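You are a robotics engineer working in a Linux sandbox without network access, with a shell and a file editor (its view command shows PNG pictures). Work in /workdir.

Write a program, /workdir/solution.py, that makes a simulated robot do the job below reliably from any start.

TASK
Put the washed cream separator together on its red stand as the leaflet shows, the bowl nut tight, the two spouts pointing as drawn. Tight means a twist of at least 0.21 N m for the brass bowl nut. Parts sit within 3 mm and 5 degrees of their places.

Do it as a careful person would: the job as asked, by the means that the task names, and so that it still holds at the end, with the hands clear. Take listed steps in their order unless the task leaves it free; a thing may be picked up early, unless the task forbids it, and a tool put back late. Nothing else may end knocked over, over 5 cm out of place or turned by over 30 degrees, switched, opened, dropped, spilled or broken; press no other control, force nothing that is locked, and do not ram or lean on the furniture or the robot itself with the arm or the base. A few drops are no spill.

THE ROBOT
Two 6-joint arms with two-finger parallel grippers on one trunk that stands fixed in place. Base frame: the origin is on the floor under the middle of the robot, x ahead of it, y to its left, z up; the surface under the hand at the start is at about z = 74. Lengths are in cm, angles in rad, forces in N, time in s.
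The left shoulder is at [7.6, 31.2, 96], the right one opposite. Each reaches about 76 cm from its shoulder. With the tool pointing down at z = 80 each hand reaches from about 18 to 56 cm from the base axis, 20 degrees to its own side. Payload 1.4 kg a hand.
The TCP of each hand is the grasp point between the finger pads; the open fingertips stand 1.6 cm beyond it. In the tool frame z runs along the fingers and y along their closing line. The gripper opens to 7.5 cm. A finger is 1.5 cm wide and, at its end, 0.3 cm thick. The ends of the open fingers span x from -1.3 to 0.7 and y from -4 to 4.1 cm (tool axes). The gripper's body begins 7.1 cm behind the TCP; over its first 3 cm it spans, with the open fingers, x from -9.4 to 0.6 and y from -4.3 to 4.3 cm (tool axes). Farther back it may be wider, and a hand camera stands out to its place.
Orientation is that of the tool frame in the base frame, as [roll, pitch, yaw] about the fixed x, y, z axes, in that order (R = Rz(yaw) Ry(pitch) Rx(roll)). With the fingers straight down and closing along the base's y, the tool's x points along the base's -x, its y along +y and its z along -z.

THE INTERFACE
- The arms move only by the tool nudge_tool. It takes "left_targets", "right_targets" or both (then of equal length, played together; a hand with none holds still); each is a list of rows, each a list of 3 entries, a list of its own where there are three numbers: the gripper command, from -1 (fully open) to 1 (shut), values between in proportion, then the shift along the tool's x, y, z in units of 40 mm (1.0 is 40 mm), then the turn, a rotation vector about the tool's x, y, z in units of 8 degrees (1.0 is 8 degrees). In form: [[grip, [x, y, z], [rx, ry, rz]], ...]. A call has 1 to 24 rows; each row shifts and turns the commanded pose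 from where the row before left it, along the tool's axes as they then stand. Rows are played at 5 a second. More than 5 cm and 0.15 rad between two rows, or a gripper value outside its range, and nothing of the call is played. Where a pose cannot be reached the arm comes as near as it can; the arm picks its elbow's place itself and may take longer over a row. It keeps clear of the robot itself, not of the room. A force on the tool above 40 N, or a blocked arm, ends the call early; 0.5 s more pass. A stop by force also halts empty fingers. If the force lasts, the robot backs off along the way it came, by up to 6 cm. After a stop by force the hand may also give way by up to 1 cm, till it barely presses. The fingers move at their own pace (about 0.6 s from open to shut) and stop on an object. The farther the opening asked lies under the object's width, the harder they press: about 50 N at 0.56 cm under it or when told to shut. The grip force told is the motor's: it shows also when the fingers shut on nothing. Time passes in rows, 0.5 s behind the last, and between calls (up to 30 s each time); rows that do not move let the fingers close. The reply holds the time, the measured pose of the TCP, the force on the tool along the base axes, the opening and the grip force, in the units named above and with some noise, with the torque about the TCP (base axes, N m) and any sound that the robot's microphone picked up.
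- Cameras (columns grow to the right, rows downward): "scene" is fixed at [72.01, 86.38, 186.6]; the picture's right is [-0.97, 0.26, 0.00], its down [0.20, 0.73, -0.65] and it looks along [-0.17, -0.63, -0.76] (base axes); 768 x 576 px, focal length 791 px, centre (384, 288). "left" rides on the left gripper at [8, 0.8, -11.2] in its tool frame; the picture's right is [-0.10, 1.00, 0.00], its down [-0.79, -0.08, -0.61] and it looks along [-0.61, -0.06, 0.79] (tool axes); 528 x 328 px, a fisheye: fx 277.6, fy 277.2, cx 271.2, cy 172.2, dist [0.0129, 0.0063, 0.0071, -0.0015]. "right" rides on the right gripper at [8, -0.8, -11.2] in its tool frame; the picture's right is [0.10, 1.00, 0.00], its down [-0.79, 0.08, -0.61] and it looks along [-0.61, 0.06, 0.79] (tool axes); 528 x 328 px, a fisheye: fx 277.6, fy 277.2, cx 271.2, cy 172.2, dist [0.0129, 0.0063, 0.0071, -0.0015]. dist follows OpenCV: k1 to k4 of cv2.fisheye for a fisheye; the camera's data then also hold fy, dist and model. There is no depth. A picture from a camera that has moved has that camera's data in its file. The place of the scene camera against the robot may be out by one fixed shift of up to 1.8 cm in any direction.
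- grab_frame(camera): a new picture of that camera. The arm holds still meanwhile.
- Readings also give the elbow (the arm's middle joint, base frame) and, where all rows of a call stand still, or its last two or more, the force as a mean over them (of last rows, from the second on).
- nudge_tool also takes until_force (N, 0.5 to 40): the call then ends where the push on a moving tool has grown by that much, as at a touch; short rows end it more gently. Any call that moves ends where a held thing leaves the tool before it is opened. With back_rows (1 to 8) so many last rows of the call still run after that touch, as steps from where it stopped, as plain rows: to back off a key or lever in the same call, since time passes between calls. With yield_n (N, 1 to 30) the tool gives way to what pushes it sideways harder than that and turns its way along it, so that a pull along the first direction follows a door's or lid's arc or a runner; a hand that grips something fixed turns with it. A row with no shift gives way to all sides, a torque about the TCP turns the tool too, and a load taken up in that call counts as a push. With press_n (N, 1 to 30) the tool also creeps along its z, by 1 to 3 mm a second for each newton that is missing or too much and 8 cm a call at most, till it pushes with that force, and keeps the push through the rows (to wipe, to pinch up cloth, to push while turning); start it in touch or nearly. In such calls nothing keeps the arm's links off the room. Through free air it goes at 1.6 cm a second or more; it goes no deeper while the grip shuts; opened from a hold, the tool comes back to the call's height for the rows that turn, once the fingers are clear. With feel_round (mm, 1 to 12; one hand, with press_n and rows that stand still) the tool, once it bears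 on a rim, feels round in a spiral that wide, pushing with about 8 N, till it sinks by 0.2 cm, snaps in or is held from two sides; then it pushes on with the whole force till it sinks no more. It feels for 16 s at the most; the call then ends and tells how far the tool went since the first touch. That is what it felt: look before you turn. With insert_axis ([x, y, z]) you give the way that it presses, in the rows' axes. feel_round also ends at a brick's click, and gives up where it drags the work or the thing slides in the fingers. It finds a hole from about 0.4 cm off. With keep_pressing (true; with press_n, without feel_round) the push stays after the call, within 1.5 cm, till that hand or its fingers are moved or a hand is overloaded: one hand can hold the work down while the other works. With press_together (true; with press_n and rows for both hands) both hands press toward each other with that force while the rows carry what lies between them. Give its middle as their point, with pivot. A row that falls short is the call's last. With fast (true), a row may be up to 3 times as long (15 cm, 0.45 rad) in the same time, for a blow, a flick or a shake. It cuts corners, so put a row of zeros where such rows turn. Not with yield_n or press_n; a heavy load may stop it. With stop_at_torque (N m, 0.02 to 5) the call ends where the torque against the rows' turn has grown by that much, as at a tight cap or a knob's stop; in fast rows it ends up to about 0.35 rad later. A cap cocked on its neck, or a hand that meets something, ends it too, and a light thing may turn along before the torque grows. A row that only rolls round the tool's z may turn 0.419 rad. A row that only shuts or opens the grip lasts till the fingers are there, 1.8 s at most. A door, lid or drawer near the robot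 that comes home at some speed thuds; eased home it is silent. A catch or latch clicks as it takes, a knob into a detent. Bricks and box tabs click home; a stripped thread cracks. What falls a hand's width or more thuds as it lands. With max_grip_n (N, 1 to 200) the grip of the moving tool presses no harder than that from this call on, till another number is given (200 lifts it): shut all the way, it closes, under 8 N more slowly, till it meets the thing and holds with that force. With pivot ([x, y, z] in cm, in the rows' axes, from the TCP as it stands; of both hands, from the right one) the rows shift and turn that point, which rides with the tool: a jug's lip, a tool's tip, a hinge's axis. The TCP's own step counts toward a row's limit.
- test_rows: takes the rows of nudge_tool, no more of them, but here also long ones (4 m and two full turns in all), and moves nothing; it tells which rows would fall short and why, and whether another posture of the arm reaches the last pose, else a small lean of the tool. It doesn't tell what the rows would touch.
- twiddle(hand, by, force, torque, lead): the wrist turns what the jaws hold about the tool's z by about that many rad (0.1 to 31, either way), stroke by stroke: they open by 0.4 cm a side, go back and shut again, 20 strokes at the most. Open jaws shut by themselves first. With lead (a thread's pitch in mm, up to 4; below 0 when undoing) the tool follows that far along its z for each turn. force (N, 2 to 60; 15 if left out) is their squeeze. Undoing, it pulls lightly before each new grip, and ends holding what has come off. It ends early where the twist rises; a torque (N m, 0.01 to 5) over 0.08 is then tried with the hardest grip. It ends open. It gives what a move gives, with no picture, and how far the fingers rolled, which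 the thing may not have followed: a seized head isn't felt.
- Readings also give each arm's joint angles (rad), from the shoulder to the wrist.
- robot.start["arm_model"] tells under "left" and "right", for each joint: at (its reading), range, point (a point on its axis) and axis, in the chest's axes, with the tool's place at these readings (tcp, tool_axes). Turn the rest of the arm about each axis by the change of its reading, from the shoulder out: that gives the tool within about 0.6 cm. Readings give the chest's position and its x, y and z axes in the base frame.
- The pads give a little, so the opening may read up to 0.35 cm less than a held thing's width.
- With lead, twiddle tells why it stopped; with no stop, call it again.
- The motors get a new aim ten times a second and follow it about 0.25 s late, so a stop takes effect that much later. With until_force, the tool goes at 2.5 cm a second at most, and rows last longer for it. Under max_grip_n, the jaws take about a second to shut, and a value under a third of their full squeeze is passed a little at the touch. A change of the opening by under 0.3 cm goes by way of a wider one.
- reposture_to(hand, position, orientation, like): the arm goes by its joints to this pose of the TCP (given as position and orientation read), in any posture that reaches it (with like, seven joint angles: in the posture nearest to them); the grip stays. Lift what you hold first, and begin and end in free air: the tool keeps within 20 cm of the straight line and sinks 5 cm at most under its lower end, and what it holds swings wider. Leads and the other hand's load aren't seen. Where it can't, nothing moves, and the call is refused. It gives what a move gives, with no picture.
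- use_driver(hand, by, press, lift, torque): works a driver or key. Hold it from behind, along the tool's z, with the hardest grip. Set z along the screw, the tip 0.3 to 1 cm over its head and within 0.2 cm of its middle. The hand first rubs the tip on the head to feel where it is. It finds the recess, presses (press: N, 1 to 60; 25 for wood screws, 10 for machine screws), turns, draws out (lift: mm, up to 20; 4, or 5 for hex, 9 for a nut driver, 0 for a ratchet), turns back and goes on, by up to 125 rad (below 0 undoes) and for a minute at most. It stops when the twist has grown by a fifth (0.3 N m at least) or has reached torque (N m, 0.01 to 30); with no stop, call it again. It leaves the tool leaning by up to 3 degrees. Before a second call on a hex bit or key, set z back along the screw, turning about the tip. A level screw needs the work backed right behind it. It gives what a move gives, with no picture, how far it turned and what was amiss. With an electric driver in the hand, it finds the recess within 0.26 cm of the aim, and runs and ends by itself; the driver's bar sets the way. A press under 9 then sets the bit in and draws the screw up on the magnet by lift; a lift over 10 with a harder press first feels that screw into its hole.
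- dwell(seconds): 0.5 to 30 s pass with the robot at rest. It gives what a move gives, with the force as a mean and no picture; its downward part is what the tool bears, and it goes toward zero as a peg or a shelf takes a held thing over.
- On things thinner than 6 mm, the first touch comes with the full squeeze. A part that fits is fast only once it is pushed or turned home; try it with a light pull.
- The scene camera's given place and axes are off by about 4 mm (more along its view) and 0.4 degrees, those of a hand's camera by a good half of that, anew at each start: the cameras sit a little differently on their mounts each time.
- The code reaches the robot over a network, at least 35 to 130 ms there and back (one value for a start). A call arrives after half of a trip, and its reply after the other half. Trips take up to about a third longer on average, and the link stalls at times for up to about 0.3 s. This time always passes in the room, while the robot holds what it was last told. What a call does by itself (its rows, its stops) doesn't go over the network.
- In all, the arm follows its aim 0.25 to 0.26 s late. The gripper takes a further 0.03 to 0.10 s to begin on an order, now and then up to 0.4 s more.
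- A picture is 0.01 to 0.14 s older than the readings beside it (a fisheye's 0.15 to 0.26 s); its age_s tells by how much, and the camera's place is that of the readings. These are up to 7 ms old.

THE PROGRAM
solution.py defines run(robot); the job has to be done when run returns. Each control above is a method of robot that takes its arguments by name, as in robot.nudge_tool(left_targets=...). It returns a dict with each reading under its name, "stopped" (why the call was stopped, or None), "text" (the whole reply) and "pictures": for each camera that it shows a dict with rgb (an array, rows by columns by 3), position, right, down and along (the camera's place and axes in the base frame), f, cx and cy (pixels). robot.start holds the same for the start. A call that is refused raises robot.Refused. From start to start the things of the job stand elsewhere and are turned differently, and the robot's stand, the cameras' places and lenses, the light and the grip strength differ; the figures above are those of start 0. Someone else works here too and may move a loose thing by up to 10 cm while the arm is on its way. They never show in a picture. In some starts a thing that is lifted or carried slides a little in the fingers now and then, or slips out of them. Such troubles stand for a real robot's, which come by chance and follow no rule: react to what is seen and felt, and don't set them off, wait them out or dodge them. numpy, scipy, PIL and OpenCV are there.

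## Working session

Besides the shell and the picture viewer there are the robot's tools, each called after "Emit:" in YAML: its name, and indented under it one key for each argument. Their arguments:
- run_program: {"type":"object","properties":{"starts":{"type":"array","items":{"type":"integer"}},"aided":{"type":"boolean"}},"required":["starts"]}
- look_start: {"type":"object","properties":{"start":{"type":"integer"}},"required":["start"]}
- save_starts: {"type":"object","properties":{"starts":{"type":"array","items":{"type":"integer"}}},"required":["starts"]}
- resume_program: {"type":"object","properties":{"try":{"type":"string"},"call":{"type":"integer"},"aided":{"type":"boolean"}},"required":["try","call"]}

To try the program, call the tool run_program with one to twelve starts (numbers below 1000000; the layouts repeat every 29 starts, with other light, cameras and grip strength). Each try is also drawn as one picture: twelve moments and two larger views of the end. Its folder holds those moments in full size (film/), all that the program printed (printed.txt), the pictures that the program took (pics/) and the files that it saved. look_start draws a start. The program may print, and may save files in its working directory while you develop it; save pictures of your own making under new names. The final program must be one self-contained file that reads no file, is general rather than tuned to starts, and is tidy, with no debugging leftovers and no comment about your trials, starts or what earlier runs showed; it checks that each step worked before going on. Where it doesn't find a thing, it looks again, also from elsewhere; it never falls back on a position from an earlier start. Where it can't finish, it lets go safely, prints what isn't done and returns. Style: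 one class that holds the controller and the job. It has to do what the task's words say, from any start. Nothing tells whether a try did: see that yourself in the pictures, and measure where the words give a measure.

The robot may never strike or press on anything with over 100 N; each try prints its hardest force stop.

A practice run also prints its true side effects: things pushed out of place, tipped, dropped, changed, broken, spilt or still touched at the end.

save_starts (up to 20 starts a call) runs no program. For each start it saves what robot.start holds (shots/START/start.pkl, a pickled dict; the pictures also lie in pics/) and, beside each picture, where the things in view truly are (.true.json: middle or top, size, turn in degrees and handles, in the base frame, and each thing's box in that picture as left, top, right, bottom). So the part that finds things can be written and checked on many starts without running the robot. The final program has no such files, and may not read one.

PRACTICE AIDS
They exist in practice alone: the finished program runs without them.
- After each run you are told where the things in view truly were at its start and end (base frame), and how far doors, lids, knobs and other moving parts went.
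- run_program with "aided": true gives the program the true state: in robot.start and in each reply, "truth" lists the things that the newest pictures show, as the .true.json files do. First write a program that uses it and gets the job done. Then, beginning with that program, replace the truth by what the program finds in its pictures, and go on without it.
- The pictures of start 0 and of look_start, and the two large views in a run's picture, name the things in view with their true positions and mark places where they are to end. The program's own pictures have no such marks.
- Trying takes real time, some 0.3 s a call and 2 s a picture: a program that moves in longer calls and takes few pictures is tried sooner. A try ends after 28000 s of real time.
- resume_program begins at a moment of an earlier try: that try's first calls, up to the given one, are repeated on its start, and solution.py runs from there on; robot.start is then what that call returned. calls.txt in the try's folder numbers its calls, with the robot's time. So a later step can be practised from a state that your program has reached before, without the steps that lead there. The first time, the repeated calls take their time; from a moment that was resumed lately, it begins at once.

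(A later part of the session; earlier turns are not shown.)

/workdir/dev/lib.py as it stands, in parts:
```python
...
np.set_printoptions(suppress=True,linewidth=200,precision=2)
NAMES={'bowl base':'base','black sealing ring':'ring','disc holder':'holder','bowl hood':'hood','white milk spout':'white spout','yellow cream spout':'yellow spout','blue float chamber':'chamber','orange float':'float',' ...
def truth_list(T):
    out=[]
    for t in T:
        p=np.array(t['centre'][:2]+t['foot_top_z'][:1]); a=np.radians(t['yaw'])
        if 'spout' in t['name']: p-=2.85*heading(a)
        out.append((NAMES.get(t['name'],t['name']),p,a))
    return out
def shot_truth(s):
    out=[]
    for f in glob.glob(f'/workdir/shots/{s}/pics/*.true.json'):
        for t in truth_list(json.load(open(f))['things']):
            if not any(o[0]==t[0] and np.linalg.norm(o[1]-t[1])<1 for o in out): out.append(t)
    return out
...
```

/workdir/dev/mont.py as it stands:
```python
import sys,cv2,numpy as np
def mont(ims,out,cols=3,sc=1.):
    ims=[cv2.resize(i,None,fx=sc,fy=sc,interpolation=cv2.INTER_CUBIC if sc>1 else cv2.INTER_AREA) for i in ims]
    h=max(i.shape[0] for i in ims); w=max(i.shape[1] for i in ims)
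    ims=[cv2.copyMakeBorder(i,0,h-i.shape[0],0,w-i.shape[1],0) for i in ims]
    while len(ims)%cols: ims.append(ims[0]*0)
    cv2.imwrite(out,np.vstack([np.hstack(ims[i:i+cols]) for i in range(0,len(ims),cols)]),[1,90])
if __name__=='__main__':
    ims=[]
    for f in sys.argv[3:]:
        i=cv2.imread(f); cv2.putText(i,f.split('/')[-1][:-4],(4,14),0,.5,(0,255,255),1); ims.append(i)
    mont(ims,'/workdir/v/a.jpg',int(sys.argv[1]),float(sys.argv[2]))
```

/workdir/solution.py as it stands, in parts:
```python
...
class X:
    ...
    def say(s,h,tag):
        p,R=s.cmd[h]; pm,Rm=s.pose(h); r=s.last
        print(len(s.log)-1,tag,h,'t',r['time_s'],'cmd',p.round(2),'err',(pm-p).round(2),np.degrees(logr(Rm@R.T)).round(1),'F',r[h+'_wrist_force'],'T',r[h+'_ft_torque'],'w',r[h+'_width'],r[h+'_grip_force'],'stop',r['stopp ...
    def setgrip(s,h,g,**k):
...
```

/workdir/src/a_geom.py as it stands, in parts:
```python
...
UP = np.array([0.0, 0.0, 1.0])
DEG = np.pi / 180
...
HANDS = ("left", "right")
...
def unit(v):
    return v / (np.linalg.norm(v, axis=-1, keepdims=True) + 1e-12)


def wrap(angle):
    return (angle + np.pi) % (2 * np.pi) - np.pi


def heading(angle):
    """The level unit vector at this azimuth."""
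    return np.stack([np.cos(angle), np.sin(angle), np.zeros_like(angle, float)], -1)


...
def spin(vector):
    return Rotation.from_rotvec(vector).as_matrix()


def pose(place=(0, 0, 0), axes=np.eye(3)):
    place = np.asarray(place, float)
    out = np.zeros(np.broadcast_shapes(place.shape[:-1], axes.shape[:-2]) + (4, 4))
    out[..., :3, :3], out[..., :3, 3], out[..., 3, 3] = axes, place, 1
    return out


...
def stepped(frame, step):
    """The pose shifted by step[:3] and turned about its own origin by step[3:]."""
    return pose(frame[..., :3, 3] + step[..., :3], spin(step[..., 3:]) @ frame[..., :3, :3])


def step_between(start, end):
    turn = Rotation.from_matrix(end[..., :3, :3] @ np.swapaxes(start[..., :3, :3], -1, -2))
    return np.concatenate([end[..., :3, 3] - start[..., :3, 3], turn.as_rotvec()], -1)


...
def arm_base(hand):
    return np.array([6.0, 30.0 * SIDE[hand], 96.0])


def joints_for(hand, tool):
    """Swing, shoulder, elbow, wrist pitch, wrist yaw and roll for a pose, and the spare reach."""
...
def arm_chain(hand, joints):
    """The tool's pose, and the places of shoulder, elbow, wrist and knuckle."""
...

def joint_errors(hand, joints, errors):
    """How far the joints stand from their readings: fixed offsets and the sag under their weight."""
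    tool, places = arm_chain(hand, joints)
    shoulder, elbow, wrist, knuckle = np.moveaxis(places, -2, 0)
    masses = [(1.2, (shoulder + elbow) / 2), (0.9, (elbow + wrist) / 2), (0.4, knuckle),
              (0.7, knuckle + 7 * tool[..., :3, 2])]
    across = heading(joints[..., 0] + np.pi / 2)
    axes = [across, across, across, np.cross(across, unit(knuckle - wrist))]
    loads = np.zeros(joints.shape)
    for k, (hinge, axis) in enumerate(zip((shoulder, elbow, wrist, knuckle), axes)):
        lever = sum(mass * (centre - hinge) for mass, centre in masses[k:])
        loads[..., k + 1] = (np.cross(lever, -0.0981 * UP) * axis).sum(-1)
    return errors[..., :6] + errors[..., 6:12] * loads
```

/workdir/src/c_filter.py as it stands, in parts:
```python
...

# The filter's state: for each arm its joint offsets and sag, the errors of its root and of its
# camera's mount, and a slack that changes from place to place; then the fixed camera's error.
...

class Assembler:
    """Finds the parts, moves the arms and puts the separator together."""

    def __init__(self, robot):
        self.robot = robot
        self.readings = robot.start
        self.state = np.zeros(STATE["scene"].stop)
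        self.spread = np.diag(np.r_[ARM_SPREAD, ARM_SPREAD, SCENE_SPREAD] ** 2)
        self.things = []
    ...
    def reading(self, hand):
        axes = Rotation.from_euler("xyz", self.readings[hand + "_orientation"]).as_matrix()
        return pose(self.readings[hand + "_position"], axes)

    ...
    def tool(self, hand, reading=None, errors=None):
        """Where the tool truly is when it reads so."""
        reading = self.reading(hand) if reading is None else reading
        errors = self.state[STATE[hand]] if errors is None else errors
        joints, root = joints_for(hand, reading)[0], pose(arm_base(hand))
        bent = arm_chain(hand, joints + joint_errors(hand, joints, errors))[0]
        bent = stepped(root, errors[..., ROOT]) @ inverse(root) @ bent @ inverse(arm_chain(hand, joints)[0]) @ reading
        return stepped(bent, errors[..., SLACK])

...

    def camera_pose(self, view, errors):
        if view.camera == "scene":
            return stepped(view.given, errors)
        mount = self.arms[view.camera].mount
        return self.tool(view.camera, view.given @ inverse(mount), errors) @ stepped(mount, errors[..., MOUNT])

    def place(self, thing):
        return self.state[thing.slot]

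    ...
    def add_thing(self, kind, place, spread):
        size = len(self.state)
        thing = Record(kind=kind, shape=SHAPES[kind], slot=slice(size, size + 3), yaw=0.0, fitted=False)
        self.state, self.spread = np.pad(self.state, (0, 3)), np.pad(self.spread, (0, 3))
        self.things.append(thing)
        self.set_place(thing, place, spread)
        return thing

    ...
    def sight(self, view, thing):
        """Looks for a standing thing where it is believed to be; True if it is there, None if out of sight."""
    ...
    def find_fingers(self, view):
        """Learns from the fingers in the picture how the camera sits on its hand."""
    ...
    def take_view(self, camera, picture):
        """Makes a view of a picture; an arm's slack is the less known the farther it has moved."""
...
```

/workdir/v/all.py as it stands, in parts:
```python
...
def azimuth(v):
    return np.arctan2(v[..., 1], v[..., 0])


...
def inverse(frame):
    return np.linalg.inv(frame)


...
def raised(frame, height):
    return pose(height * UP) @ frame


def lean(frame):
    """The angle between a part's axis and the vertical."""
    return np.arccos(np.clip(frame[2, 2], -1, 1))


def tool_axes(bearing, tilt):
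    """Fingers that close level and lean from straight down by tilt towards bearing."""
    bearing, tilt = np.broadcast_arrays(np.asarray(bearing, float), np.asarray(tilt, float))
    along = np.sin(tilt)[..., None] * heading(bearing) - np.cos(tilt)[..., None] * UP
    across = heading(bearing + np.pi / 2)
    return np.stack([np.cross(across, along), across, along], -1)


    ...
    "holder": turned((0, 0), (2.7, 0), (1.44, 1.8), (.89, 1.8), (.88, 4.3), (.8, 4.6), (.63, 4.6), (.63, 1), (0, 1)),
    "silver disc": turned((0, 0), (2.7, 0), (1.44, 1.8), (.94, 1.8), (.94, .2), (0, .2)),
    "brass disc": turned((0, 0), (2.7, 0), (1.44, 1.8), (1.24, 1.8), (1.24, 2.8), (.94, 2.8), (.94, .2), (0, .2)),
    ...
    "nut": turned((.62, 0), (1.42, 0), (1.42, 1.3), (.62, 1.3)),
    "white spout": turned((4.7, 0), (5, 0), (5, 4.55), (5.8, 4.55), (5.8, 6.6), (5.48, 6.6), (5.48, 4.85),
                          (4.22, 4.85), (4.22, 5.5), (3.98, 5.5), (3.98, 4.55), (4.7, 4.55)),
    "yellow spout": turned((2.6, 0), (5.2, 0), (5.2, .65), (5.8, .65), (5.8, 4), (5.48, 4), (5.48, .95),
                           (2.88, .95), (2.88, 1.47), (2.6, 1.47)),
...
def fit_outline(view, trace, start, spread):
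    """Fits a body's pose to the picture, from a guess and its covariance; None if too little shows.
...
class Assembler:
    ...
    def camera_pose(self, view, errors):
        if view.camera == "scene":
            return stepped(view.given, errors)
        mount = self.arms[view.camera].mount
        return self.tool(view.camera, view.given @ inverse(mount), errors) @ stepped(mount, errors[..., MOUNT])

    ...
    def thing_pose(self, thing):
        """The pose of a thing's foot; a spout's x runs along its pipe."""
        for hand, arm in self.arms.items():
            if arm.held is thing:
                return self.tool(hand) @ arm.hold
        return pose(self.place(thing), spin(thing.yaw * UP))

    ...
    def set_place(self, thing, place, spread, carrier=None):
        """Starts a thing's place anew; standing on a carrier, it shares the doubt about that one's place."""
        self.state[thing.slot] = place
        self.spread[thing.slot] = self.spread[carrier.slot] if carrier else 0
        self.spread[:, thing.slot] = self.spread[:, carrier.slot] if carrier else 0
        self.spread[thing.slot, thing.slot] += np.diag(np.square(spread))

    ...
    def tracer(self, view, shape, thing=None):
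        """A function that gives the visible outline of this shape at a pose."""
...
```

```bash
cd /workdir/src; python - <<'EOF'
s=open('a_geom.py').read()
old=s[s.index("def joint_errors"):]
new='''def joint_errors(hand, joints, errors):
    """How far the joints stand from their readings.

    errors holds six fixed offsets, six rates of sag under the arm's weight, and a shift of the
    tool. The joints' share of that shift grows as the elbow straightens.
    """
    tool, places = arm_chain(hand, joints)
    shoulder, elbow, wrist, knuckle = np.moveaxis(places, -2, 0)
    masses = [(1.2, (shoulder + elbow) / 2), (0.9, (elbow + wrist) / 2), (0.4, knuckle),
              (0.7, knuckle + 7 * tool[..., :3, 2])]
    across = heading(joints[..., 0] + np.pi / 2)
    axes = [across, across, across, np.cross(across, unit(knuckle - wrist))]
    loads = np.zeros(joints.shape)
    for k, (hinge, axis) in enumerate(zip((shoulder, elbow, wrist, knuckle), axes)):
        lever = sum(mass * (centre - hinge) for mass, centre in masses[k:])
        loads[..., k + 1] = (np.cross(lever, -0.0981 * UP) * axis).sum(-1)
    share = wrap(joints_for(hand, pose(1e-3 * errors[..., 12:15]) @ tool)[0] - joints) / 1e-3
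    share -= share[..., 2:3] / (1 + (joints[..., 2:3] / 0.09) ** 2) * np.array([0, -0.5, 1, -0.5, 0, 0])
    return errors[..., :6] + errors[..., 6:12] * loads + share

'''
s=s.replace(old,new); open('a_geom.py','w').write(s)
s=open('c_filter.py').read()
old=s[s.index("# The filter's state"):s.index("class Assembler")]
new='''# The filter's state: for each arm its joint errors, the tilt of its root, the error of its camera's
# mount, and a slack that changes from place to place; then the fixed camera's error; then the things.
ARM_SPREAD = np.r_[[1.0 * DEG] * 3, [3 * DEG] * 3, 0, .003, .003, .012, .012, 0, [2.0] * 3, [.4 * DEG] * 3,
                   [.25] * 3, [.3 * DEG] * 3, [.08] * 3, [.13 * DEG] * 3]
SHIFT, ROOT, MOUNT, SLACK = slice(12, 15), slice(15, 18), slice(18, 24), slice(24, 30)
STATE = {"left": slice(0, 30), "right": slice(30, 60), "scene": slice(60, 66)}
SCENE_SPREAD = np.r_[[1.0] * 3, [.45 * DEG] * 3]


'''
s=s.replace(old,new)
old=s[s.index("        joints, root = joints_for(hand, reading)[0]"):s.index("    def camera_pose")]
new='''        joints = joints_for(hand, reading)[0]
        bent = arm_chain(hand, joints + joint_errors(hand, joints, errors))[0]
        root = pose(arm_base(hand), spin(errors[..., ROOT])) @ pose(-arm_base(hand))
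        return stepped(root @ bent, errors[..., SLACK])

    def joints(self, hand, tool, rounds=12):
        """The joint readings that truly bring the tool to this pose, and the spare reach."""
        errors = self.state[STATE[hand]]
        tool = pose(arm_base(hand), spin(-errors[ROOT])) @ pose(-arm_base(hand)) @ stepped(tool, -errors[SLACK])
        true, spare = joints_for(hand, tool)
        joints, shifted_spare = joints_for(hand, pose(-errors[SHIFT]) @ tool)
        joints = joints - errors[:6]
        for _ in range(rounds):
            joints[..., 2] = np.maximum(joints[..., 2], 0.2)
            joints += 0.7 * (true - joints - joint_errors(hand, joints, errors))
        return joints, np.minimum(spare, 2 * shifted_spare - spare)

'''
s=s.replace(old,new); open('c_filter.py','w').write(s)
EOF
cd ../dev; cat > u9.py <<'EOF'
from lib import *
for root in (.4,.01):
 ARM_SPREAD[ROOT]=root*DEG
 for run,s0 in (('009_start5',5),('009_start20',20),('005_start5',5)):
  L=pickle.load(open(f'../runs/{run}/log.pkl','rb')); A=Assembler(Record(start=L[0][2]))
  for k,p,a in shot_truth(s0): A.add_thing(k,p,[.04,.04,.03])
  def proc(v):
    s=[]
    for t in sorted(A.things,key=lambda t:(-t.shape.radius,np.linalg.norm(A.place(t)-v.pose[:3,3]))):
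        if np.linalg.norm(A.place(t)-v.pose[:3,3])>55: continue
        ok=A.sight(v,t); f=A.last_fit
        if ok is not None: s.append(f.surprise if ok else -1)
    return s
  for h in HANDS:
    v=A.take_view(h,L[0][2]['pictures'][h]); A.find_fingers(v); P0=A.spread.copy(); proc(v); A.spread=P0; proc(v)
  S=[]; SL=[]; bad=[]
  for i,(n,k,r) in enumerate(L):
    if 'left_position' in r: A.readings=r
    if n=='grab_frame' and k['camera']!='scene':
        c=k['camera']
        if joints_for(c,A.reading(c))[0][2]<.31 or (run[2]=='5' and (i in(23,25) or 42<i<80)): continue
        v=A.take_view(c,r['pictures'][c]); T0=A.tool(c); s=proc(v); S+=s; SL.append(step_between(T0,A.tool(c))); 
        if -1 in s: bad.append((i,s.count(-1),len(s)))
        q,_=A.joints(c,A.tool(c)); e=step_between(arm_chain(c,q)[0],A.reading(c))
        if abs(e).max()>.02: print('inv',i,e)
  S=np.array(S); SL=np.array(SL)[1:]; print(root,run,len(S),S[S>0].mean().round(2),bad,'median |innov|',np.median(abs(SL[:,:3]),0),np.percentile(abs(SL[:,:3]),90,axis=0))
  for h in HANDS: x=A.state[STATE[h]]; print('   ',h,(x[:6]/DEG).round(1),x[7:11]/DEG,x[12:15],x[15:18]/DEG)
EOF
python u9.py
```

```text
inv 37 [ 0.14 -0.05  0.07 -0.   -0.   -0.  ]
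0.4 009_start5 144 0.85 [] median |innov| [0.02 0.02 0.01] [0.06 0.1  0.06]
    left [-0.6 -0.5  0.2 -5.3  2.   2.4] [0.06 0.05 0.23 0.02] [-2.13 -0.25  0.19] [ 0.11 -0.52 -0.09]
    right [ 0.8 -0.2  0.5 -0.8 -2.8 -1. ] [ 0.04  0.04  0.34 -0.  ] [-0.04  0.3   0.09] [ 0.08 -0.41  0.12]
inv 37 [ 0.16 -0.05  0.06 -0.   -0.    0.  ]
0.4 009_start20 143 1.09 [(7, 1, 6), (61, 1, 5), (64, 1, 8), (67, 1, 5), (70, 1, 4)] median |innov| [0.01 0.03 0.03] [0.06 0.09 0.08]
    left [ 1.3  0.   0.1  4.9 -5.   1.8] [0.04 0.11 0.53 0.01] [ 2.21  0.52 -0.33] [ 0.48 -0.57  0.21]
    right [-0.1  0.2  0.5 -0.1  0.4  2.3] [ 0.03  0.01  0.32 -0.  ] [ 0.11 -0.21  0.08] [-0.17 -0.58 -0.02]
0.4 005_start5 219 1.31 [(35, 1, 11), (96, 1, 10), (100, 1, 10)] median |innov| [0.02 0.03 0.03] [0.07 0.09 0.07]
    left [-0.3 -0.1  0.1 -5.2  1.9  2.6] [ 0.05  0.02  0.37 -0.01] [-2.17 -0.37  0.11] [ 0.01 -0.79 -0.06]
    right [ 0.7 -0.   0.4 -0.6 -2.8 -1.1] [0.04 0.03 0.18 0.34] [-0.04  0.32  0.01] [ 0.22 -0.52  0.11]
inv 37 [ 0.13 -0.05  0.06 -0.   -0.   -0.  ]
0.01 009_start5 144 0.95 [] median |innov| [0.02 0.02 0.02] [0.06 0.1  0.06]
    left [-0.7 -0.8  0.2 -5.3  2.1  2.5] [0.06 0.03 0.3  0.01] [-2.13 -0.27  0.2 ] [ 0. -0. -0.]
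    right [ 0.9 -0.5  0.5 -0.7 -2.8 -1.1] [ 0.03  0.04  0.33 -0.01] [-0.01  0.33  0.15] [-0. -0.  0.]
inv 37 [ 0.17 -0.06  0.06  0.    0.    0.  ]
0.01 009_start20 143 1.27 [(7, 1, 6), (61, 1, 5), (64, 1, 8), (67, 1, 5), (70, 1, 4)] median |innov| [0.02 0.03 0.03] [0.08 0.11 0.14]
    left [ 1.6 -0.2 -0.   4.8 -4.6  1.9] [0.04 0.14 0.64 0.02] [ 2.15  0.43 -0.24] [ 0. -0.  0.]
    right [-0.1 -0.1  0.6 -0.1  0.3  2.2] [ 0.02 -0.01  0.31 -0.01] [ 0.14 -0.19  0.18] [-0. -0. -0.]
0.01 005_start5 219 1.5 [(35, 1, 11), (37, 1, 4), (96, 1, 10), (100, 1, 10)] median |innov| [0.03 0.03 0.02] [0.08 0.09 0.07]
    left [-0.4 -1.   0.3 -5.2  2.1  2.7] [0.07 0.01 0.4  0.07] [-2.06 -0.41  0.15] [ 0. -0. -0.]
    right [ 0.8 -0.6  0.5 -0.6 -2.9 -1.1] [0.04 0.05 0.16 0.47] [0.07 0.37 0.1 ] [ 0. -0.  0.]
```

```bash
cd /workdir/src; cat > d_motion.py <<'EOF'

    def sight_held(self, view):
        """Measures how the held part lies in the fingers; True if it is seen there."""
        arm = self.arms[view.camera]
        tool = self.tool(view.camera)
        start = tool @ arm.hold
        lever = np.eye(6)
        lever[:3, 3:] = np.cross(np.eye(3), start[:3, 3] - tool[:3, 3]).T
        lever = lever @ np.kron(np.eye(2), tool[:3, :3])
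        trace = self.tracer(view, arm.held.shape, arm.held)
        spread = lever @ np.diag(np.r_[0.2, 0.12, 0.2, 2 * DEG, 4 * DEG, 2 * DEG] ** 2) @ lever.T
        fit = fit_outline(view, trace, start, spread)
        self.last_fit = fit
        if fit is None or fit.score < 0.25:
            return False
        arm.hold = inverse(tool) @ fit.pose
        return True

    def look(self, camera):
        """Takes a picture and learns from it where arm, held part and the things in view are."""
        view = self.take_view(camera, self.robot.grab_frame(camera=camera)["pictures"][camera])
        view.found = {}
        held = [arm.held for arm in self.arms.values()]
        if camera in HANDS and self.arms[camera].held:
            view.holding = self.sight_held(view)
        for thing in sorted(self.things, key=lambda t: (t.kind != "stand", -t.shape.radius)):
            near = camera == "scene" or np.linalg.norm(self.place(thing) - view.pose[:3, 3]) < 50
            if near and not any(thing is h for h in held):
                view.found[id(thing)] = self.sight(view, thing)
        view.pose = self.camera_pose(view, self.state[STATE[camera]])
        return view

    # ------------------------------------------------------------ moving

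    def play(self, hand, rows, **guards):
        """Plays rows; True if all of them ran."""
        for first in range(0, len(rows), 24):
            self.readings = self.robot.nudge_tool(**{hand + "_targets": rows[first:first + 24]}, **guards)
            if self.readings["stopped"]:
                self.arms[hand].aim = self.reading(hand)
                return False
        return True

    def move(self, hand, *goals, pace=4.0, rest=1, exact=False, **guards):
        """Takes the tool through these true poses in straight lines, at pace cm a row.

        With exact, the command stays as far ahead of the soft arm as it is now.
        """
        arm = self.arms[hand]
        start, rows = self.tool(hand, arm.aim), []
        lead = step_between(self.tool(hand), start) * exact
        for goal in goals:
            goal = stepped(goal, lead)
            whole, shares = step_between(start, goal), np.linspace(0, 1, 25)
            line = stepped(start, shares[:, None] * whole)
            offsets = joints_for(hand, line)[0] - self.joints(hand, line)[0]
            # The arm's error follows a change of posture slowly, so such a change gets more rows.
            effort = np.maximum(np.abs(np.diff(offsets, axis=0)).max(1) / 0.016,
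                                max(np.linalg.norm(whole[:3]) / pace, np.linalg.norm(whole[3:]) / 0.13, 0.01) / 24)
            effort = np.r_[0, np.cumsum(effort)]
            shares = np.interp(np.linspace(0, effort[-1], int(effort[-1] + 2))[1:], effort, shares)
            for aim in arm_chain(hand, self.joints(hand, stepped(start, shares[:, None] * whole))[0])[0]:
                row = step_between(np.eye(4), inverse(arm.aim) @ aim)
                rows.append([arm.grip, (row[:3] / 4).tolist(), (row[3:] / (8 * DEG)).tolist()])
                arm.aim = aim
            start = goal
        return self.play(hand, rows + [[arm.grip, [0, 0, 0], [0, 0, 0]]] * rest, **guards)

    def miss(self, hand, goal):
        return step_between(self.tool(hand), goal)

    def open_to(self, hand, width):
        self.arms[hand].grip = float(np.clip(1 - width / 3.75, -1, 1))
        self.play(hand, [[self.arms[hand].grip, [0, 0, 0], [0, 0, 0]]])

    def shut(self, hand, force):
        self.arms[hand].grip = 1.0
        self.play(hand, [[1.0, [0, 0, 0], [0, 0, 0]]] * 2, max_grip_n=force)

    def around(self, hand, bearing, reach, height, tilt):
        """A tool pose in the arm's own plane; bearing counts outward from straight ahead."""
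        bearing = bearing * SIDE[hand]
        place = arm_base(hand) * [1, 1, 0] + reach * heading(np.array(bearing)) + height * UP
        return pose(place, tool_axes(bearing, tilt))
EOF
cat > ../dev/exp.py <<'EOF'

import pickle, time, base64, os
np.set_printoptions(suppress=True,linewidth=200,precision=2)
NAMES={'bowl base':'base','black sealing ring':'ring','disc holder':'holder','bowl hood':'hood','white milk spout':'white spout','yellow cream spout':'yellow spout','blue float chamber':'chamber','orange float':'float','milk tank':'tank'}
def truth_list(T):
    out=[]
    for t in (T['things'] if isinstance(T,dict) else T):
        p=np.array(t['centre'][:2]+t['foot_top_z'][:1]); a=np.radians(t['yaw'])
        if 'spout' in t['name']: p-=2.85*heading(a)
        out.append((NAMES.get(t['name'],t['name']),p,a,t))
    return out
class Rec:
    def __init__(s,r): s.r=r; s.start=r.start; s.log=[('start',{},r.start,None)]; s.Refused=r.Refused; s.A=None; s.n0=0
    def __getattr__(s,n):
        def f(**k):
            snap=s.A.snap() if n=='grab_frame' and s.A else None
            r=getattr(s.r,n)(**k); s.log.append((n,k,r,snap)); return r
        return f
class Exp(Assembler):
    def snap(s): return pickle.dumps({k:v for k,v in s.__dict__.items() if k not in('robot','last_fit')and k!='readings'}|{'readings':{k:v for k,v in s.readings.items() if k!='pictures'}})
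    def n(s): return s.robot.n0+len(s.robot.log)-1
    def ckpt(s,tag): open(f'ck_{tag}_{s.n()}.pkl','wb').write(s.snap()); print('CK',tag,s.n())
    def get(s,kind,near=None):
        c=[t for t in s.things if t.kind==kind and not t.fitted] or [t for t in s.things if t.kind==kind]
        return c[0] if near is None else min(c,key=lambda t:np.linalg.norm(s.place(t)[:2]-near))
    def say(s,h,tag,goal=None):
        r=s.readings; e='' if goal is None else s.miss(h,goal)
        print(s.n(),tag,'z%.2f'%s.tool(h)[2,3],'' if goal is None else f'miss{e[:3]}{(e[3:]/DEG).round(1)}','F',r[h+'_wrist_force'],'w',r[h+'_width'],r[h+'_grip_force'],r['stopped'] or '',*[l for l in r['text'].split('\n') if not l.startswith(('left_','right_','chest','time','left j','right j','stops so'))])
    def at(s,h,p,tilt,daz=0):
        p=np.array(p,float); return pose(p,tool_axes(azimuth(p-arm_base(h))+daz*DEG,tilt*DEG))
    def hop(s,h,goal,z=90,**k):
        a=s.tool(h,s.arms[h].aim); s.move(h,raised(a,max(0,z-a[2,3])),raised(goal,max(0,z-goal[2,3])),goal,**k)
    def park(s,h): s.move(h,s.around(h,35*DEG,26,102,0))
    def truth(s,kind):
        for n,k,r,_ in s.robot.log[::-1]:
            if n=='grab_frame': return [(p.round(2).tolist(),t['tilt'],t['yaw']) for kk,p,a,t in truth_list(r['truth']) if kk==kind and (kind!='silver disc' or np.linalg.norm(p[:2]-s.place(s.get('stand'))[:2])<5)]
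    def setup(s,extra):
        seen=[]
        for k,p,a,_ in truth_list(s.robot.start['truth'])+extra:
            if not any(o[0]==k and np.linalg.norm(o[1]-p)<1 for o in seen): seen.append((k,p)); s.add_thing(k,np.array(p,float),[.05,.05,.02] if _ else [.3,.3,.02]).yaw=a
        for h in HANDS:
            v=s.take_view(h,s.robot.start['pictures'][h]); s.find_fingers(v); P0=s.spread.copy()
            for it in range(2):
                s.spread=P0.copy()
                for t in sorted(s.things,key=lambda t:-t.shape.radius): s.sight(v,t)
    def grasp(s,h,t,tilt,floor,bite,daz=0,side=0,roll=0):
        p=s.place(t); b=azimuth(p-arm_base(h))+daz*DEG; th=tilt*DEG
        T=pose(p+side*heading(b+np.pi/2)+floor*UP,spin(roll*DEG*heading(b))@tool_axes(b,th))
        return pose(spin(roll*DEG*heading(b))@((1.6*np.cos(th)+.6*np.sin(th))*UP-(bite*np.sin(th)-.1*np.cos(th))*heading(b)))@T
    def pick(s,h,t,tilt,floor,bite,force,opening=7.5,daz=0,side=0,lift=5,z=90,roll=0):
        g=lambda:s.grasp(h,t,tilt,floor,bite,daz,side,roll); s.arms[h].grip=1-opening/3.75
        s.hop(h,raised(g(),t.shape.height-floor+1.5),z=z); v=s.look(h); print('pre',t.kind,v.found.get(id(t)),s.place(t))
        s.move(h,raised(g(),max(.6,t.shape.height-floor+.4 if t.shape.height<3 else .6)),pace=1,rest=0); s.say(h,'near',g())
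        s.move(h,g(),pace=.6,exact=True,until_force=12); s.say(h,'at',g())
        T=s.thing_pose(t); s.shut(h,force); s.say(h,'shut',g()); s.arms[h].hold=inverse(s.tool(h))@T; s.arms[h].held=t; H0=s.arms[h].hold
        s.move(h,raised(s.tool(h),lift),pace=1,exact=True); v=s.look(h); d=step_between(H0,s.arms[h].hold); s.say(h,f'lifted {v.holding} d{d[:3]}{(d[3:]/DEG).round(1)}'); print('  est',s.thing_pose(t)[:3,3],lean(s.thing_pose(t))/DEG,'true',s.truth(t.kind))
    def goal(s,h,p,yaw=None):
        T=s.thing_pose(s.arms[h].held); R=T[:3,:3]; w=np.cross(R[:,2],UP); R=spin(unit(w)*lean(T))@R
        if yaw is not None: R=spin(wrap(yaw-azimuth(R[:,0]))*UP)@R
        return pose(p,R)@inverse(s.arms[h].hold)
    def put(s,h,carrier,entry,seat,release,daz=0,opening=7.5,steps=(),yaw=None,up=None,force=10,letgo=True):
        t=s.arms[h].held; P=lambda z:np.r_[s.place(carrier)[:2],TABLE+z]
        g=s.goal(h,P(entry+2),yaw)
        if yaw is None: w=wrap(azimuth(P(0)-arm_base(h))+daz*DEG-azimuth(g[:3,1])+np.pi/2); g=pose(P(0),spin(w*UP))@pose(-P(0))@g
        s.hop(h,g,z=g[2,3]+1); H0=s.arms[h].hold; v=s.look(h); d=step_between(H0,s.arms[h].hold); print('hover',v.holding,d[:3],(d[3:]/DEG).round(1),'est',s.thing_pose(t)[:3,3],'true',s.truth(t.kind),'axis',P(0)[:2])
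        for z in (entry+.9,entry+.25): g=s.goal(h,P(z),yaw); s.move(h,g,pace=.6,exact=True); s.say(h,'down',g)
        for z in (*steps,release):
            g=s.goal(h,P(z),yaw); ok=s.move(h,g,pace=.4,exact=z==(*steps,release)[0],until_force=force); s.say(h,f'in {z}',g)
            if not ok: break
        v=s.look(h); print(' held',v.holding,s.thing_pose(t)[:3,3],round(lean(s.thing_pose(t))/DEG,1),'true',s.truth(t.kind))
        if not letgo: return
        T=s.thing_pose(t); s.open_to(h,opening); s.arms[h].held=None; s.set_place(t,P(seat),[.1,.1,.3],carrier); t.fitted=True; t.yaw=azimuth(T[:3,0])
        s.move(h,raised(s.tool(h),up or max(3,entry-release+1)),pace=1.5,exact=True); v=s.look(h); print(' placed',t.kind,v.found.get(id(t)),s.place(t)-P(0),'true',s.truth(t.kind))
def run(robot):
    R=Rec(robot)
    if CK:
        A=Exp.__new__(Exp); A.__dict__.update(pickle.loads(base64.b64decode(CK))); A.robot=R; R.n0=CKN
        for t in A.things: t.shape=SHAPES[t.kind]
    else: A=Exp(R)
    R.A=A
    try: job(A)
    finally: pickle.dump(R.log,open('log.pkl','wb'))
EOF
cat > ../dev/mk.py <<'EOF'
import sys,glob,base64
s=''.join(open(f).read() for f in sorted(glob.glob('/workdir/src/[a-m]_*.py')))+open('/workdir/dev/exp.py').read()+open(sys.argv[1]).read()
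if len(sys.argv)>2:
    f=glob.glob(sys.argv[2])[0]; n=int(f[:-4].split('_')[-1]); print(f,'call',n); s+=f"\nCK={base64.b64encode(open(f,'rb').read())!r}\nCKN={n}\n"
else: s+="\nCK=None\n"
open('/workdir/solution.py','w').write(s); compile(s,'s','exec')
EOF
cat > ../dev/j1.py <<'EOF'
def job(A):
    A.setup([('stand',np.array([48.01,2.92,74]),0,None),('nut',np.array([35.45,-12.9,74]),0,None),('plug',np.array([39.28,15.85,78.1]),0,None)])
    st=A.get('stand')
    A.park('right')
    for h in HANDS:
        for p,t,d in (((40,4,94),10,0),((48,3,90),40,0)): A.hop(h,A.at(h,p,t,d),z=95,rest=3); A.look(h)
        if h=='left': A.hop(h,A.around(h,0,30,98,0),z=95); A.park(h)
    A.ckpt('cal'); h='right'
    base=A.get('base'); A.pick(h,base,30,2.5,.3,20,opening=5,z=92)
    A.put(h,st,8.8,7.8,7.7,steps=(8.4,),opening=5,up=8)
    A.ckpt('base')
    A.pick(h,A.get('ring'),30,-.05,1.3,10,z=95)
    A.put(h,base,16.6,8.6,8.8,steps=(12,9.5))
    A.ckpt('ring')
    A.pick(h,A.get('holder'),30,2.0,.6,10,opening=5,z=95)
    A.put(h,base,16.6,8.95,9.0,steps=(14.5,12,10),opening=5)
    A.ckpt('holder')
EOF
cd ../dev; python mk.py j1.py
```

```text
(no output)
```

Emit:
run_program:
  starts: [5]
  aided: true

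```text
start 5: the program ran to its end; ended at 162 s after 70 calls; force stops 0; side effects: none; picture: runs/010_start5/film.png
truly, at the start (base frame, cm): bowl base middle [48.2, -12.8, 78.4], turned 62.0 degrees; black sealing ring middle [31.8, 5.8, 75.6], turned -80.0 degrees; disc holder middle [32.8, -5.8, 76.3], turned 18.0 degrees; silver disc middle [30.4, 40.9, 77.7], turned -89.0 degrees; silver disc middle [30.5, 32.5, 77.7], turned -89.0 degrees; silver disc middle [30.9, 15.7, 77.7], turned -89.0 degrees; silver disc middle [38.8, 41.1, 77.7], turned -89.0 degrees; silver disc middle [38.9, 32.7, 77.7], turned -89.0 degrees; silver disc middle [39.1, 24.3, 77.7], turned -89.0 degrees; brass disc middle [30.7, 24.1, 78.2], turned -89.0 degrees; bowl hood middle [60.6, 5.4, 77.0], turned -150.0 degrees; white milk spout middle [54.9, 28.0, 77.3], turned 89.0 degrees; yellow cream spout middle [38.1, -32.6, 76.0], turned 10.0 degrees; blue float chamber middle [62.6, -13.6, 75.8], turned 77.0 degrees; orange float middle [52.9, -26.3, 75.0], turned -127.0 degrees; milk tank middle [70.0, -33.3, 78.2], turned -8.0 degrees
truly, at the end (base frame, cm): bowl base middle [50.8, -15.5, 78.4], turned 59.0 degrees; black sealing ring middle [31.8, 5.8, 75.6], turned -80.0 degrees; disc holder middle [32.5, -3.5, 76.3], turned 2.0 degrees; silver disc middle [30.4, 40.9, 77.7], turned -89.0 degrees; silver disc middle [30.5, 32.5, 77.7], turned -89.0 degrees; silver disc middle [30.9, 15.7, 77.7], turned -89.0 degrees; silver disc middle [38.8, 41.1, 77.7], turned -89.0 degrees; silver disc middle [38.9, 32.7, 77.7], turned -89.0 degrees; silver disc middle [39.1, 24.3, 77.7], turned -89.0 degrees; brass disc middle [30.7, 24.1, 78.2],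 turned -89.0 degrees; bowl hood middle [60.6, 5.4, 77.0], turned -150.0 degrees; white milk spout middle [54.9, 28.0, 77.3], turned 89.0 degrees; yellow cream spout middle [38.1, -32.6, 76.0], turned 10.0 degrees; blue float chamber middle [62.6, -13.6, 75.8], turned 77.0 degrees; orange float middle [52.9, -26.3, 75.0], turned -127.0 degrees; milk tank middle [70.0, -33.3, 78.2], turned -8.0 degrees
]
hover False [0. 0. 0.] [0. 0. 0.] est [ 36.43   8.68 103.57] true [([31.8, 5.8, 75.4], 0, -80.0)] axis [48.03  2.99]
42 down z95.34 miss[-1.09 -3.26 -0.03][ 0.6 -0.2  0.2] F [2.0, 2.2, 0.7] w 0.01 0.0 
43 down z94.40 miss[-0.9   0.15  0.27][ 0.2 -0.4 -0. ] F [7.5, 6.3, 2.2] w 0.01 0.0 
44 in 12 z89.83 miss[-0.01  0.23 -0.02][-0.3  0.1 -0.5] F [5.7, 3.8, -0.1] w 0.01 0.1 
46 in 9.5 z98.18 miss[ 11.52  -5.24 -10.87][  0.2  -0.  -15.8] F [-1.6, -1.7, -3.0] w 0.01 0.2 
47 in 8.8 z97.71 miss[ 11.42  -5.24 -11.09][  0.1   0.2 -15.5] F [-2.7, -2.2, -1.0] w 0.01 0.0 
 held False [36.69  8.97 94.05] 0.3 true [([31.8, 5.8, 75.4], 0, -80.0)]
 placed ring None [0.  0.  8.6] true [([31.8, 5.8, 75.4], 0, -80.0)]
CK ring 51
pre holder True [32.78 -5.8  74.01]
54 near z89.49 miss[  8.35  -1.98 -11.79][  0.1  -0.3 -16.2] F [0.5, 0.0, 1.9] w 5.01 0.1 
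55 at z79.79 miss[ 0.47 -2.84 -2.1 ][-0.8  2.3 -2.4] F [3.6, 3.1, -3.3] w 5.01 0.1 stopped in row 23 (right hand): the force on the tool changed by as much as was asked; the commanded pose now lies on the row's line, as far along as the tool got stopped in row 23 (right hand): the force on the tool changed by as much as was asked; the commanded pose now lies on the row's line, as far along as the tool got
56 shut z79.86 miss[ 0.5  -2.82 -2.17][-0.8  2.3 -2.4] F [-3.0, -2.2, 0.8] w 0.22 12.6 
58 lifted False d[0. 0. 0.][0. 0. 0.] z81.39  F [0.9, 0.0, 2.1] w 0.02 39.3 stopped in row 4 (right hand): the held thing left the tool; the commanded pose is now the measured one stopped in row 4 (right hand): the held thing left the tool; the commanded pose is now the measured one
  est [32.66 -5.93 75.54] 0.3113724184484249 true [([32.5, -3.5, 74.0], 0, 2.0)]
hover False [0. 0. 0.] [0. 0. 0.] est [48.1   3.17 92.7 ] true [([32.5, -3.5, 74.0], 0, 2.0)] axis [47.94  3.03]
61 down z97.01 miss[ 0.15 -0.02  0.34][ 0.2 -0.5  0.3] F [6.2, 6.2, 2.0] w 0.02 39.0 
62 down z96.68 miss[0.07 0.05 0.02][ 0.  -0.3 -0. ] F [6.2, 4.2, 2.3] w 0.02 38.9 
63 in 14.5 z94.39 miss[-0.05 -0.11 -0.04][ 0.1 -0.   0.3] F [5.0, 4.6, 1.3] w 0.02 39.4 
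64 in 12 z91.80 miss[ 0.11 -0.    0.05][ 0.1 -0.2 -0.1] F [0.4, 0.6, 1.4] w 0.02 39.0 
65 in 10 z89.82 miss[0.15 0.06 0.03][ 0.3 -0.2  0.1] F [0.6, 0.7, -0.4] w 0.02 38.8 
66 in 9.0 z88.92 miss[ 0.11  0.03 -0.07][ 0.  -0.1 -0.1] F [-1.1, 0.0, 0.8] w 0.02 39.4 
 held False [47.81  2.99 83.11] 0.1 true [([32.5, -3.5, 74.0], 0, 2.0)]
 placed holder None [0.   0.   8.95] true [([32.5, -3.5, 74.0], 0, 2.0)]
CK holder 70
```

```bash
cd /workdir; head -30 runs/010_start5/printed.txt | cut -c1-260; ls runs/010_start5
```

```text
CK cal 12
pre base True [ 48.2  -12.88  74.01]
15 near z86.77 miss[ 11.72 -13.05  -8.57][ 14.  -21.4 -21.4] F [5.3, 4.9, 0.5] w 5.0 0.1 
17 at z76.75 miss[-1.03 -2.24  1.44][ 0.1 -0.  -0. ] F [-0.8, 1.5, 2.3] w 5.0 0.0 
18 shut z76.67 miss[-1.   -2.27  1.53][ 0.2 -0.1 -0.1] F [-0.7, 0.3, 0.1] w 0.0 19.8 
20 lifted False d[0. 0. 0.][0. 0. 0.] z80.86  F [1.4, 0.5, -2.8] w 0.0 20.2 
  est [ 49.87 -11.28  78.19] 0.8092577909386244 true [([50.8, -15.5, 74.0], 0, 59.0)]
hover False [0. 0. 0.] [0. 0. 0.] est [43.93  3.25 90.45] true [([50.8, -15.5, 74.0], 0, 59.0)] axis [48.04  2.97]
23 down z85.87 miss[1.52 0.63 0.48][ 0.3 -0.8  0. ] F [5.3, 4.1, -0.6] w 0.0 19.5 
24 down z85.70 miss[-0.04  0.16  0.  ][-0.2  0.5  0. ] F [2.6, 1.8, 0.7] w 0.0 19.7 
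25 in 8.4 z85.01 miss[-0.   -0.04  0.04][-0.1  0.2 -0.1] F [-8.3, -6.5, -0.5] w 0.0 19.6 
26 in 7.7 z88.45 miss[ 3.13 -0.16 -4.1 ][ 4.5 -6.7 -0.9] F [3.1, 1.5, 1.2] w 0.0 19.5 stopped in row 14 (right hand): the force on the tool changed by as much as was asked; the commanded pose now lies on the row's line, as far along as the tool got stopped in 
 held False [44.75  2.92 86.04] 8.1 true [([50.8, -15.5, 74.0], 0, 59.0)]
 placed base False [0.  0.  7.8] true [([50.8, -15.5, 74.0], 0, 59.0)]
CK base 30
pre ring None [31.82  5.76 75.39]
33 near z93.13 miss[-12.35   0.89 -16.1 ][ 8.7 -9.2 13.9] F [7.8, 6.5, 1.8] w 7.44 0.0 
35 at z79.21 miss[ 2.03 -1.25 -2.19][-0.4  0.1 -0.2] F [1.6, 1.1, 1.1] w 7.44 0.0 
36 shut z79.20 miss[ 1.85 -1.28 -2.18][-0.7  0.1 -0. ] F [0.6, 0.7, -0.7] w 0.01 0.0 
38 lifted False d[0. 0. 0.][0. 0. 0.] z83.90  F [-0.4, -0.2, -1.5] w 0.01 0.0 
  est [32.59  6.33 80.1 ] 0.14995390982714835 true [([31.8, 5.8, 75.4], 0, -80.0)]
hover False [0. 0. 0.] [0. 0. 0.] est [ 36.43   8.68 103.57] true [([31.8, 5.8, 75.4], 0, -80.0)] axis [48.03  2.99]
42 down z95.34 miss[-1.09 -3.26 -0.03][ 0.6 -0.2  0.2] F [2.0, 2.2, 0.7] w 0.01 0.0 
43 down z94.40 miss[-0.9   0.15  0.27][ 0.2 -0.4 -0. ] F [7.5, 6.3, 2.2] w 0.01 0.0 
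44 in 12 z89.83 miss[-0.01  0.23 -0.02][-0.3  0.1 -0.5] F [5.7, 3.8, -0.1] w 0.01 0.1 
46 in 9.5 z98.18 miss[ 11.52  -5.24 -10.87][  0.2  -0.  -15.8] F [-1.6, -1.7, -3.0] w 0.01 0.2 
47 in 8.8 z97.71 miss[ 11.42  -5.24 -11.09][  0.1   0.2 -15.5] F [-2.7, -2.2, -1.0] w 0.01 0.0 
 held False [36.69  8.97 94.05] 0.3 true [([31.8, 5.8, 75.4], 0, -80.0)]
 placed ring None [0.  0.  8.6] true [([31.8, 5.8, 75.4], 0, -80.0)]
CK ring 51
calls.txt
ck_base_30.pkl
ck_cal_12.pkl
ck_holder_70.pkl
ck_ring_51.pkl
film
film.png
log.pkl
pics
printed.txt
solution.py
```

```bash
cd /workdir/dev; python - <<'EOF'
from lib import *
L=pickle.load(open('../runs/010_start5/log.pkl','rb'))
for i in (13,14,15):
    n,k,r,sn=L[i]
    if n=='nudge_tool': print(i,np.round([np.r_[a[1],a[2]] for a in k['right_targets']],2)[-8:],len(k['right_targets']),r['right_position'],r['stopped'])
D=pickle.loads(L[14][3]); A=Assembler.__new__(Assembler); A.__dict__.update(D)
print(A.arms['right'].aim,A.reading('right'),A.tool('right'),A.tool('right',A.arms['right'].aim),A.state[30:60])
EOF
```

```text
13 [[-0.32  0.03 -0.39 -0.   -0.    0.  ]
 [ 0.43 -0.77 -0.42  0.29  0.29  0.43]
 [ 0.39 -0.82 -0.37  0.29  0.28  0.43]
 [ 0.35 -0.85 -0.32  0.29  0.28  0.43]
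 [ 0.31 -0.89 -0.27  0.29  0.28  0.43]
 [ 0.37 -0.05  0.65  0.    0.    0.  ]
 [ 0.37 -0.05  0.65  0.    0.    0.  ]
 [ 0.    0.    0.    0.    0.    0.  ]] 8 [38.48, 2.13, 93.39] None
15 [[ 0.11 -0.02  0.2   0.   -0.   -0.  ]
 [ 0.11 -0.02  0.2   0.   -0.   -0.  ]
 [ 0.11 -0.02  0.2   0.   -0.   -0.  ]
 [ 0.11 -0.02  0.2   0.   -0.   -0.  ]
 [ 0.11 -0.02  0.2   0.   -0.   -0.  ]
 [ 0.11 -0.02  0.2   0.   -0.   -0.  ]
 [ 0.11 -0.02  0.2   0.   -0.   -0.  ]
 [ 0.11 -0.02  0.2   0.   -0.   -0.  ]] 8 [36.27, 0.12, 86.9] None
[[ -0.82  -0.37   0.43  48.27]
 [ -0.3    0.92   0.24 -12.6 ]
 [ -0.49   0.06  -0.87  85.97]
 [  0.     0.     0.     1.  ]] [[-0.74 -0.67  0.02 38.48]
 [-0.67  0.74  0.09  2.13]
 [-0.08  0.06 -1.   93.39]
 [ 0.    0.    0.    1.  ]] [[-0.72 -0.69  0.06 38.67]
 [-0.69  0.72  0.06  2.17]
 [-0.09  0.   -1.   93.24]
 [ 0.    0.    0.    1.  ]] [[ -0.8   -0.38   0.46  48.14]
 [ -0.33   0.93   0.19 -12.9 ]
 [ -0.5   -0.    -0.87  86.  ]
 [  0.     0.     0.     1.  ]] [ 0.   -0.    0.   -0.01 -0.05 -0.03  0.    0.    0.   -0.    0.    0.   -0.75  0.6   0.08 -0.   -0.   -0.    0.03 -0.08  0.14 -0.   -0.   -0.   -0.   -0.01 -0.01 -0.    0.   -0.  ]
```

```bash
cd /workdir/dev; python - <<'EOF'
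from lib import *
L=pickle.load(open('../runs/010_start5/log.pkl','rb'))
for i in range(1,14):
    n,k,r,sn=L[i]
    if n=='nudge_tool': print(i,list(k),[len(v) for v in k.values()],r['left_position'],r['right_position'],r['stopped'],[l for l in r['text'].split('\n') if not l.startswith(('left_','right_','chest','time','left j','right j'))],[x for x in r if not x.startswith(('left_','right_','chest'))])
EOF
```

```text
1 ['right_targets'] [11] [27.8, 18.51, 102.64] [28.06, -44.87, 101.9] None [] ['stopped', 'text', 'time_s', "right joints allow a turn about the tool's z of", 'truth', 'pictures']
2 ['left_targets'] [11] [40.09, 5.52, 93.8] [28.06, -44.86, 101.9] None [] ['stopped', 'text', 'time_s', "left joints allow a turn about the tool's z of", 'truth', 'pictures']
4 ['left_targets'] [11] [48.15, 3.86, 88.96] [28.06, -44.86, 101.89] None [] ['stopped', 'text', 'time_s', "left joints allow a turn about the tool's z of", 'truth', 'pictures']
6 ['left_targets'] [12] [36.23, 29.76, 98.11] [28.06, -44.86, 101.89] None [] ['stopped', 'text', 'time_s', "left joints allow a turn about the tool's z of", 'truth', 'pictures']
7 ['left_targets'] [6] [30.71, 39.04, 100.74] [28.07, -44.85, 101.89] None ['left hand out of reach, approached as far as the arm can: row 4 (row 4: joint 4 at its end (1 is at the shoulder); short by 2.2 cm and 0.087 rad)'] ['stopped', 'text', 'time_s', 'left hand out of reach, approached as far as the arm can', "left joints allow a turn about the tool's z of", 'truth', 'pictures']
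8 ['right_targets'] [24] [30.71, 39.05, 100.75] [39.25, 2.9, 94.37] None ['right hand out of reach, approached as far as the arm can: row 18 (row 18: joint 4 at its end (1 is at the shoulder); short by 0.9 cm and 0.052 rad)'] ['stopped', 'text', 'time_s', 'right hand out of reach, approached as far as the arm can', "right joints allow a turn about the tool's z of", 'truth', 'pictures']
9 ['right_targets'] [1] [30.71, 39.05, 100.75] [39.25, 2.9, 94.38] None [] ['stopped', 'text', 'time_s', "right joints allow a turn about the tool's z of", 'truth', 'pictures']
11 ['right_targets'] [21] [30.72, 39.05, 100.75] [38.37, 1.99, 93.12] None ['right hand out of reach, approached as far as the arm can: row 8 (row 8: joint 4 at its end (1 is at the shoulder); short by 0.9 cm and 0.017 rad)'] ['stopped', 'text', 'time_s', 'right hand out of reach, approached as far as the arm can', "right joints allow a turn about the tool's z of", 'truth', 'pictures']
13 ['right_targets'] [8] [30.72, 39.05, 100.76] [38.48, 2.13, 93.39] None ['right hand out of reach, approached as far as the arm can: row 1 (row 1: joint 4 at its end (1 is at the shoulder); short by 1.8 cm and 0.0 rad)'] ['stopped', 'text', 'time_s', 'right hand out of reach, approached as far as the arm can', "right joints allow a turn about the tool's z of", 'truth', 'pictures']
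```

```bash
cd /workdir/src; python - <<'EOF'
s=open('d_motion.py').read()
s=s.replace('''            if self.readings["stopped"]:
''','''            short = any(words in self.readings["text"] for words in ("out of reach", "would meet"))
            if self.readings["stopped"] or short:
''')
open('d_motion.py','w').write(s)
s=open('../dev/exp.py').read()
s=s.replace("35*DEG,26,102,0)","35*DEG,28,100,15*DEG)").replace("r['stopped'] or '',*[l for l","*[l[:90] for l")
open('../dev/exp.py','w').write(s)
s=open('../dev/j1.py').read()
s=s.replace("((40,4,94),10,0)","((40,4,93),22,0)").replace("0,30,98,0)","0,30,98,20*DEG)")
open('../dev/j1.py','w').write(s)
EOF
cd ../dev; python mk.py j1.py
```

```text
(no output)
```

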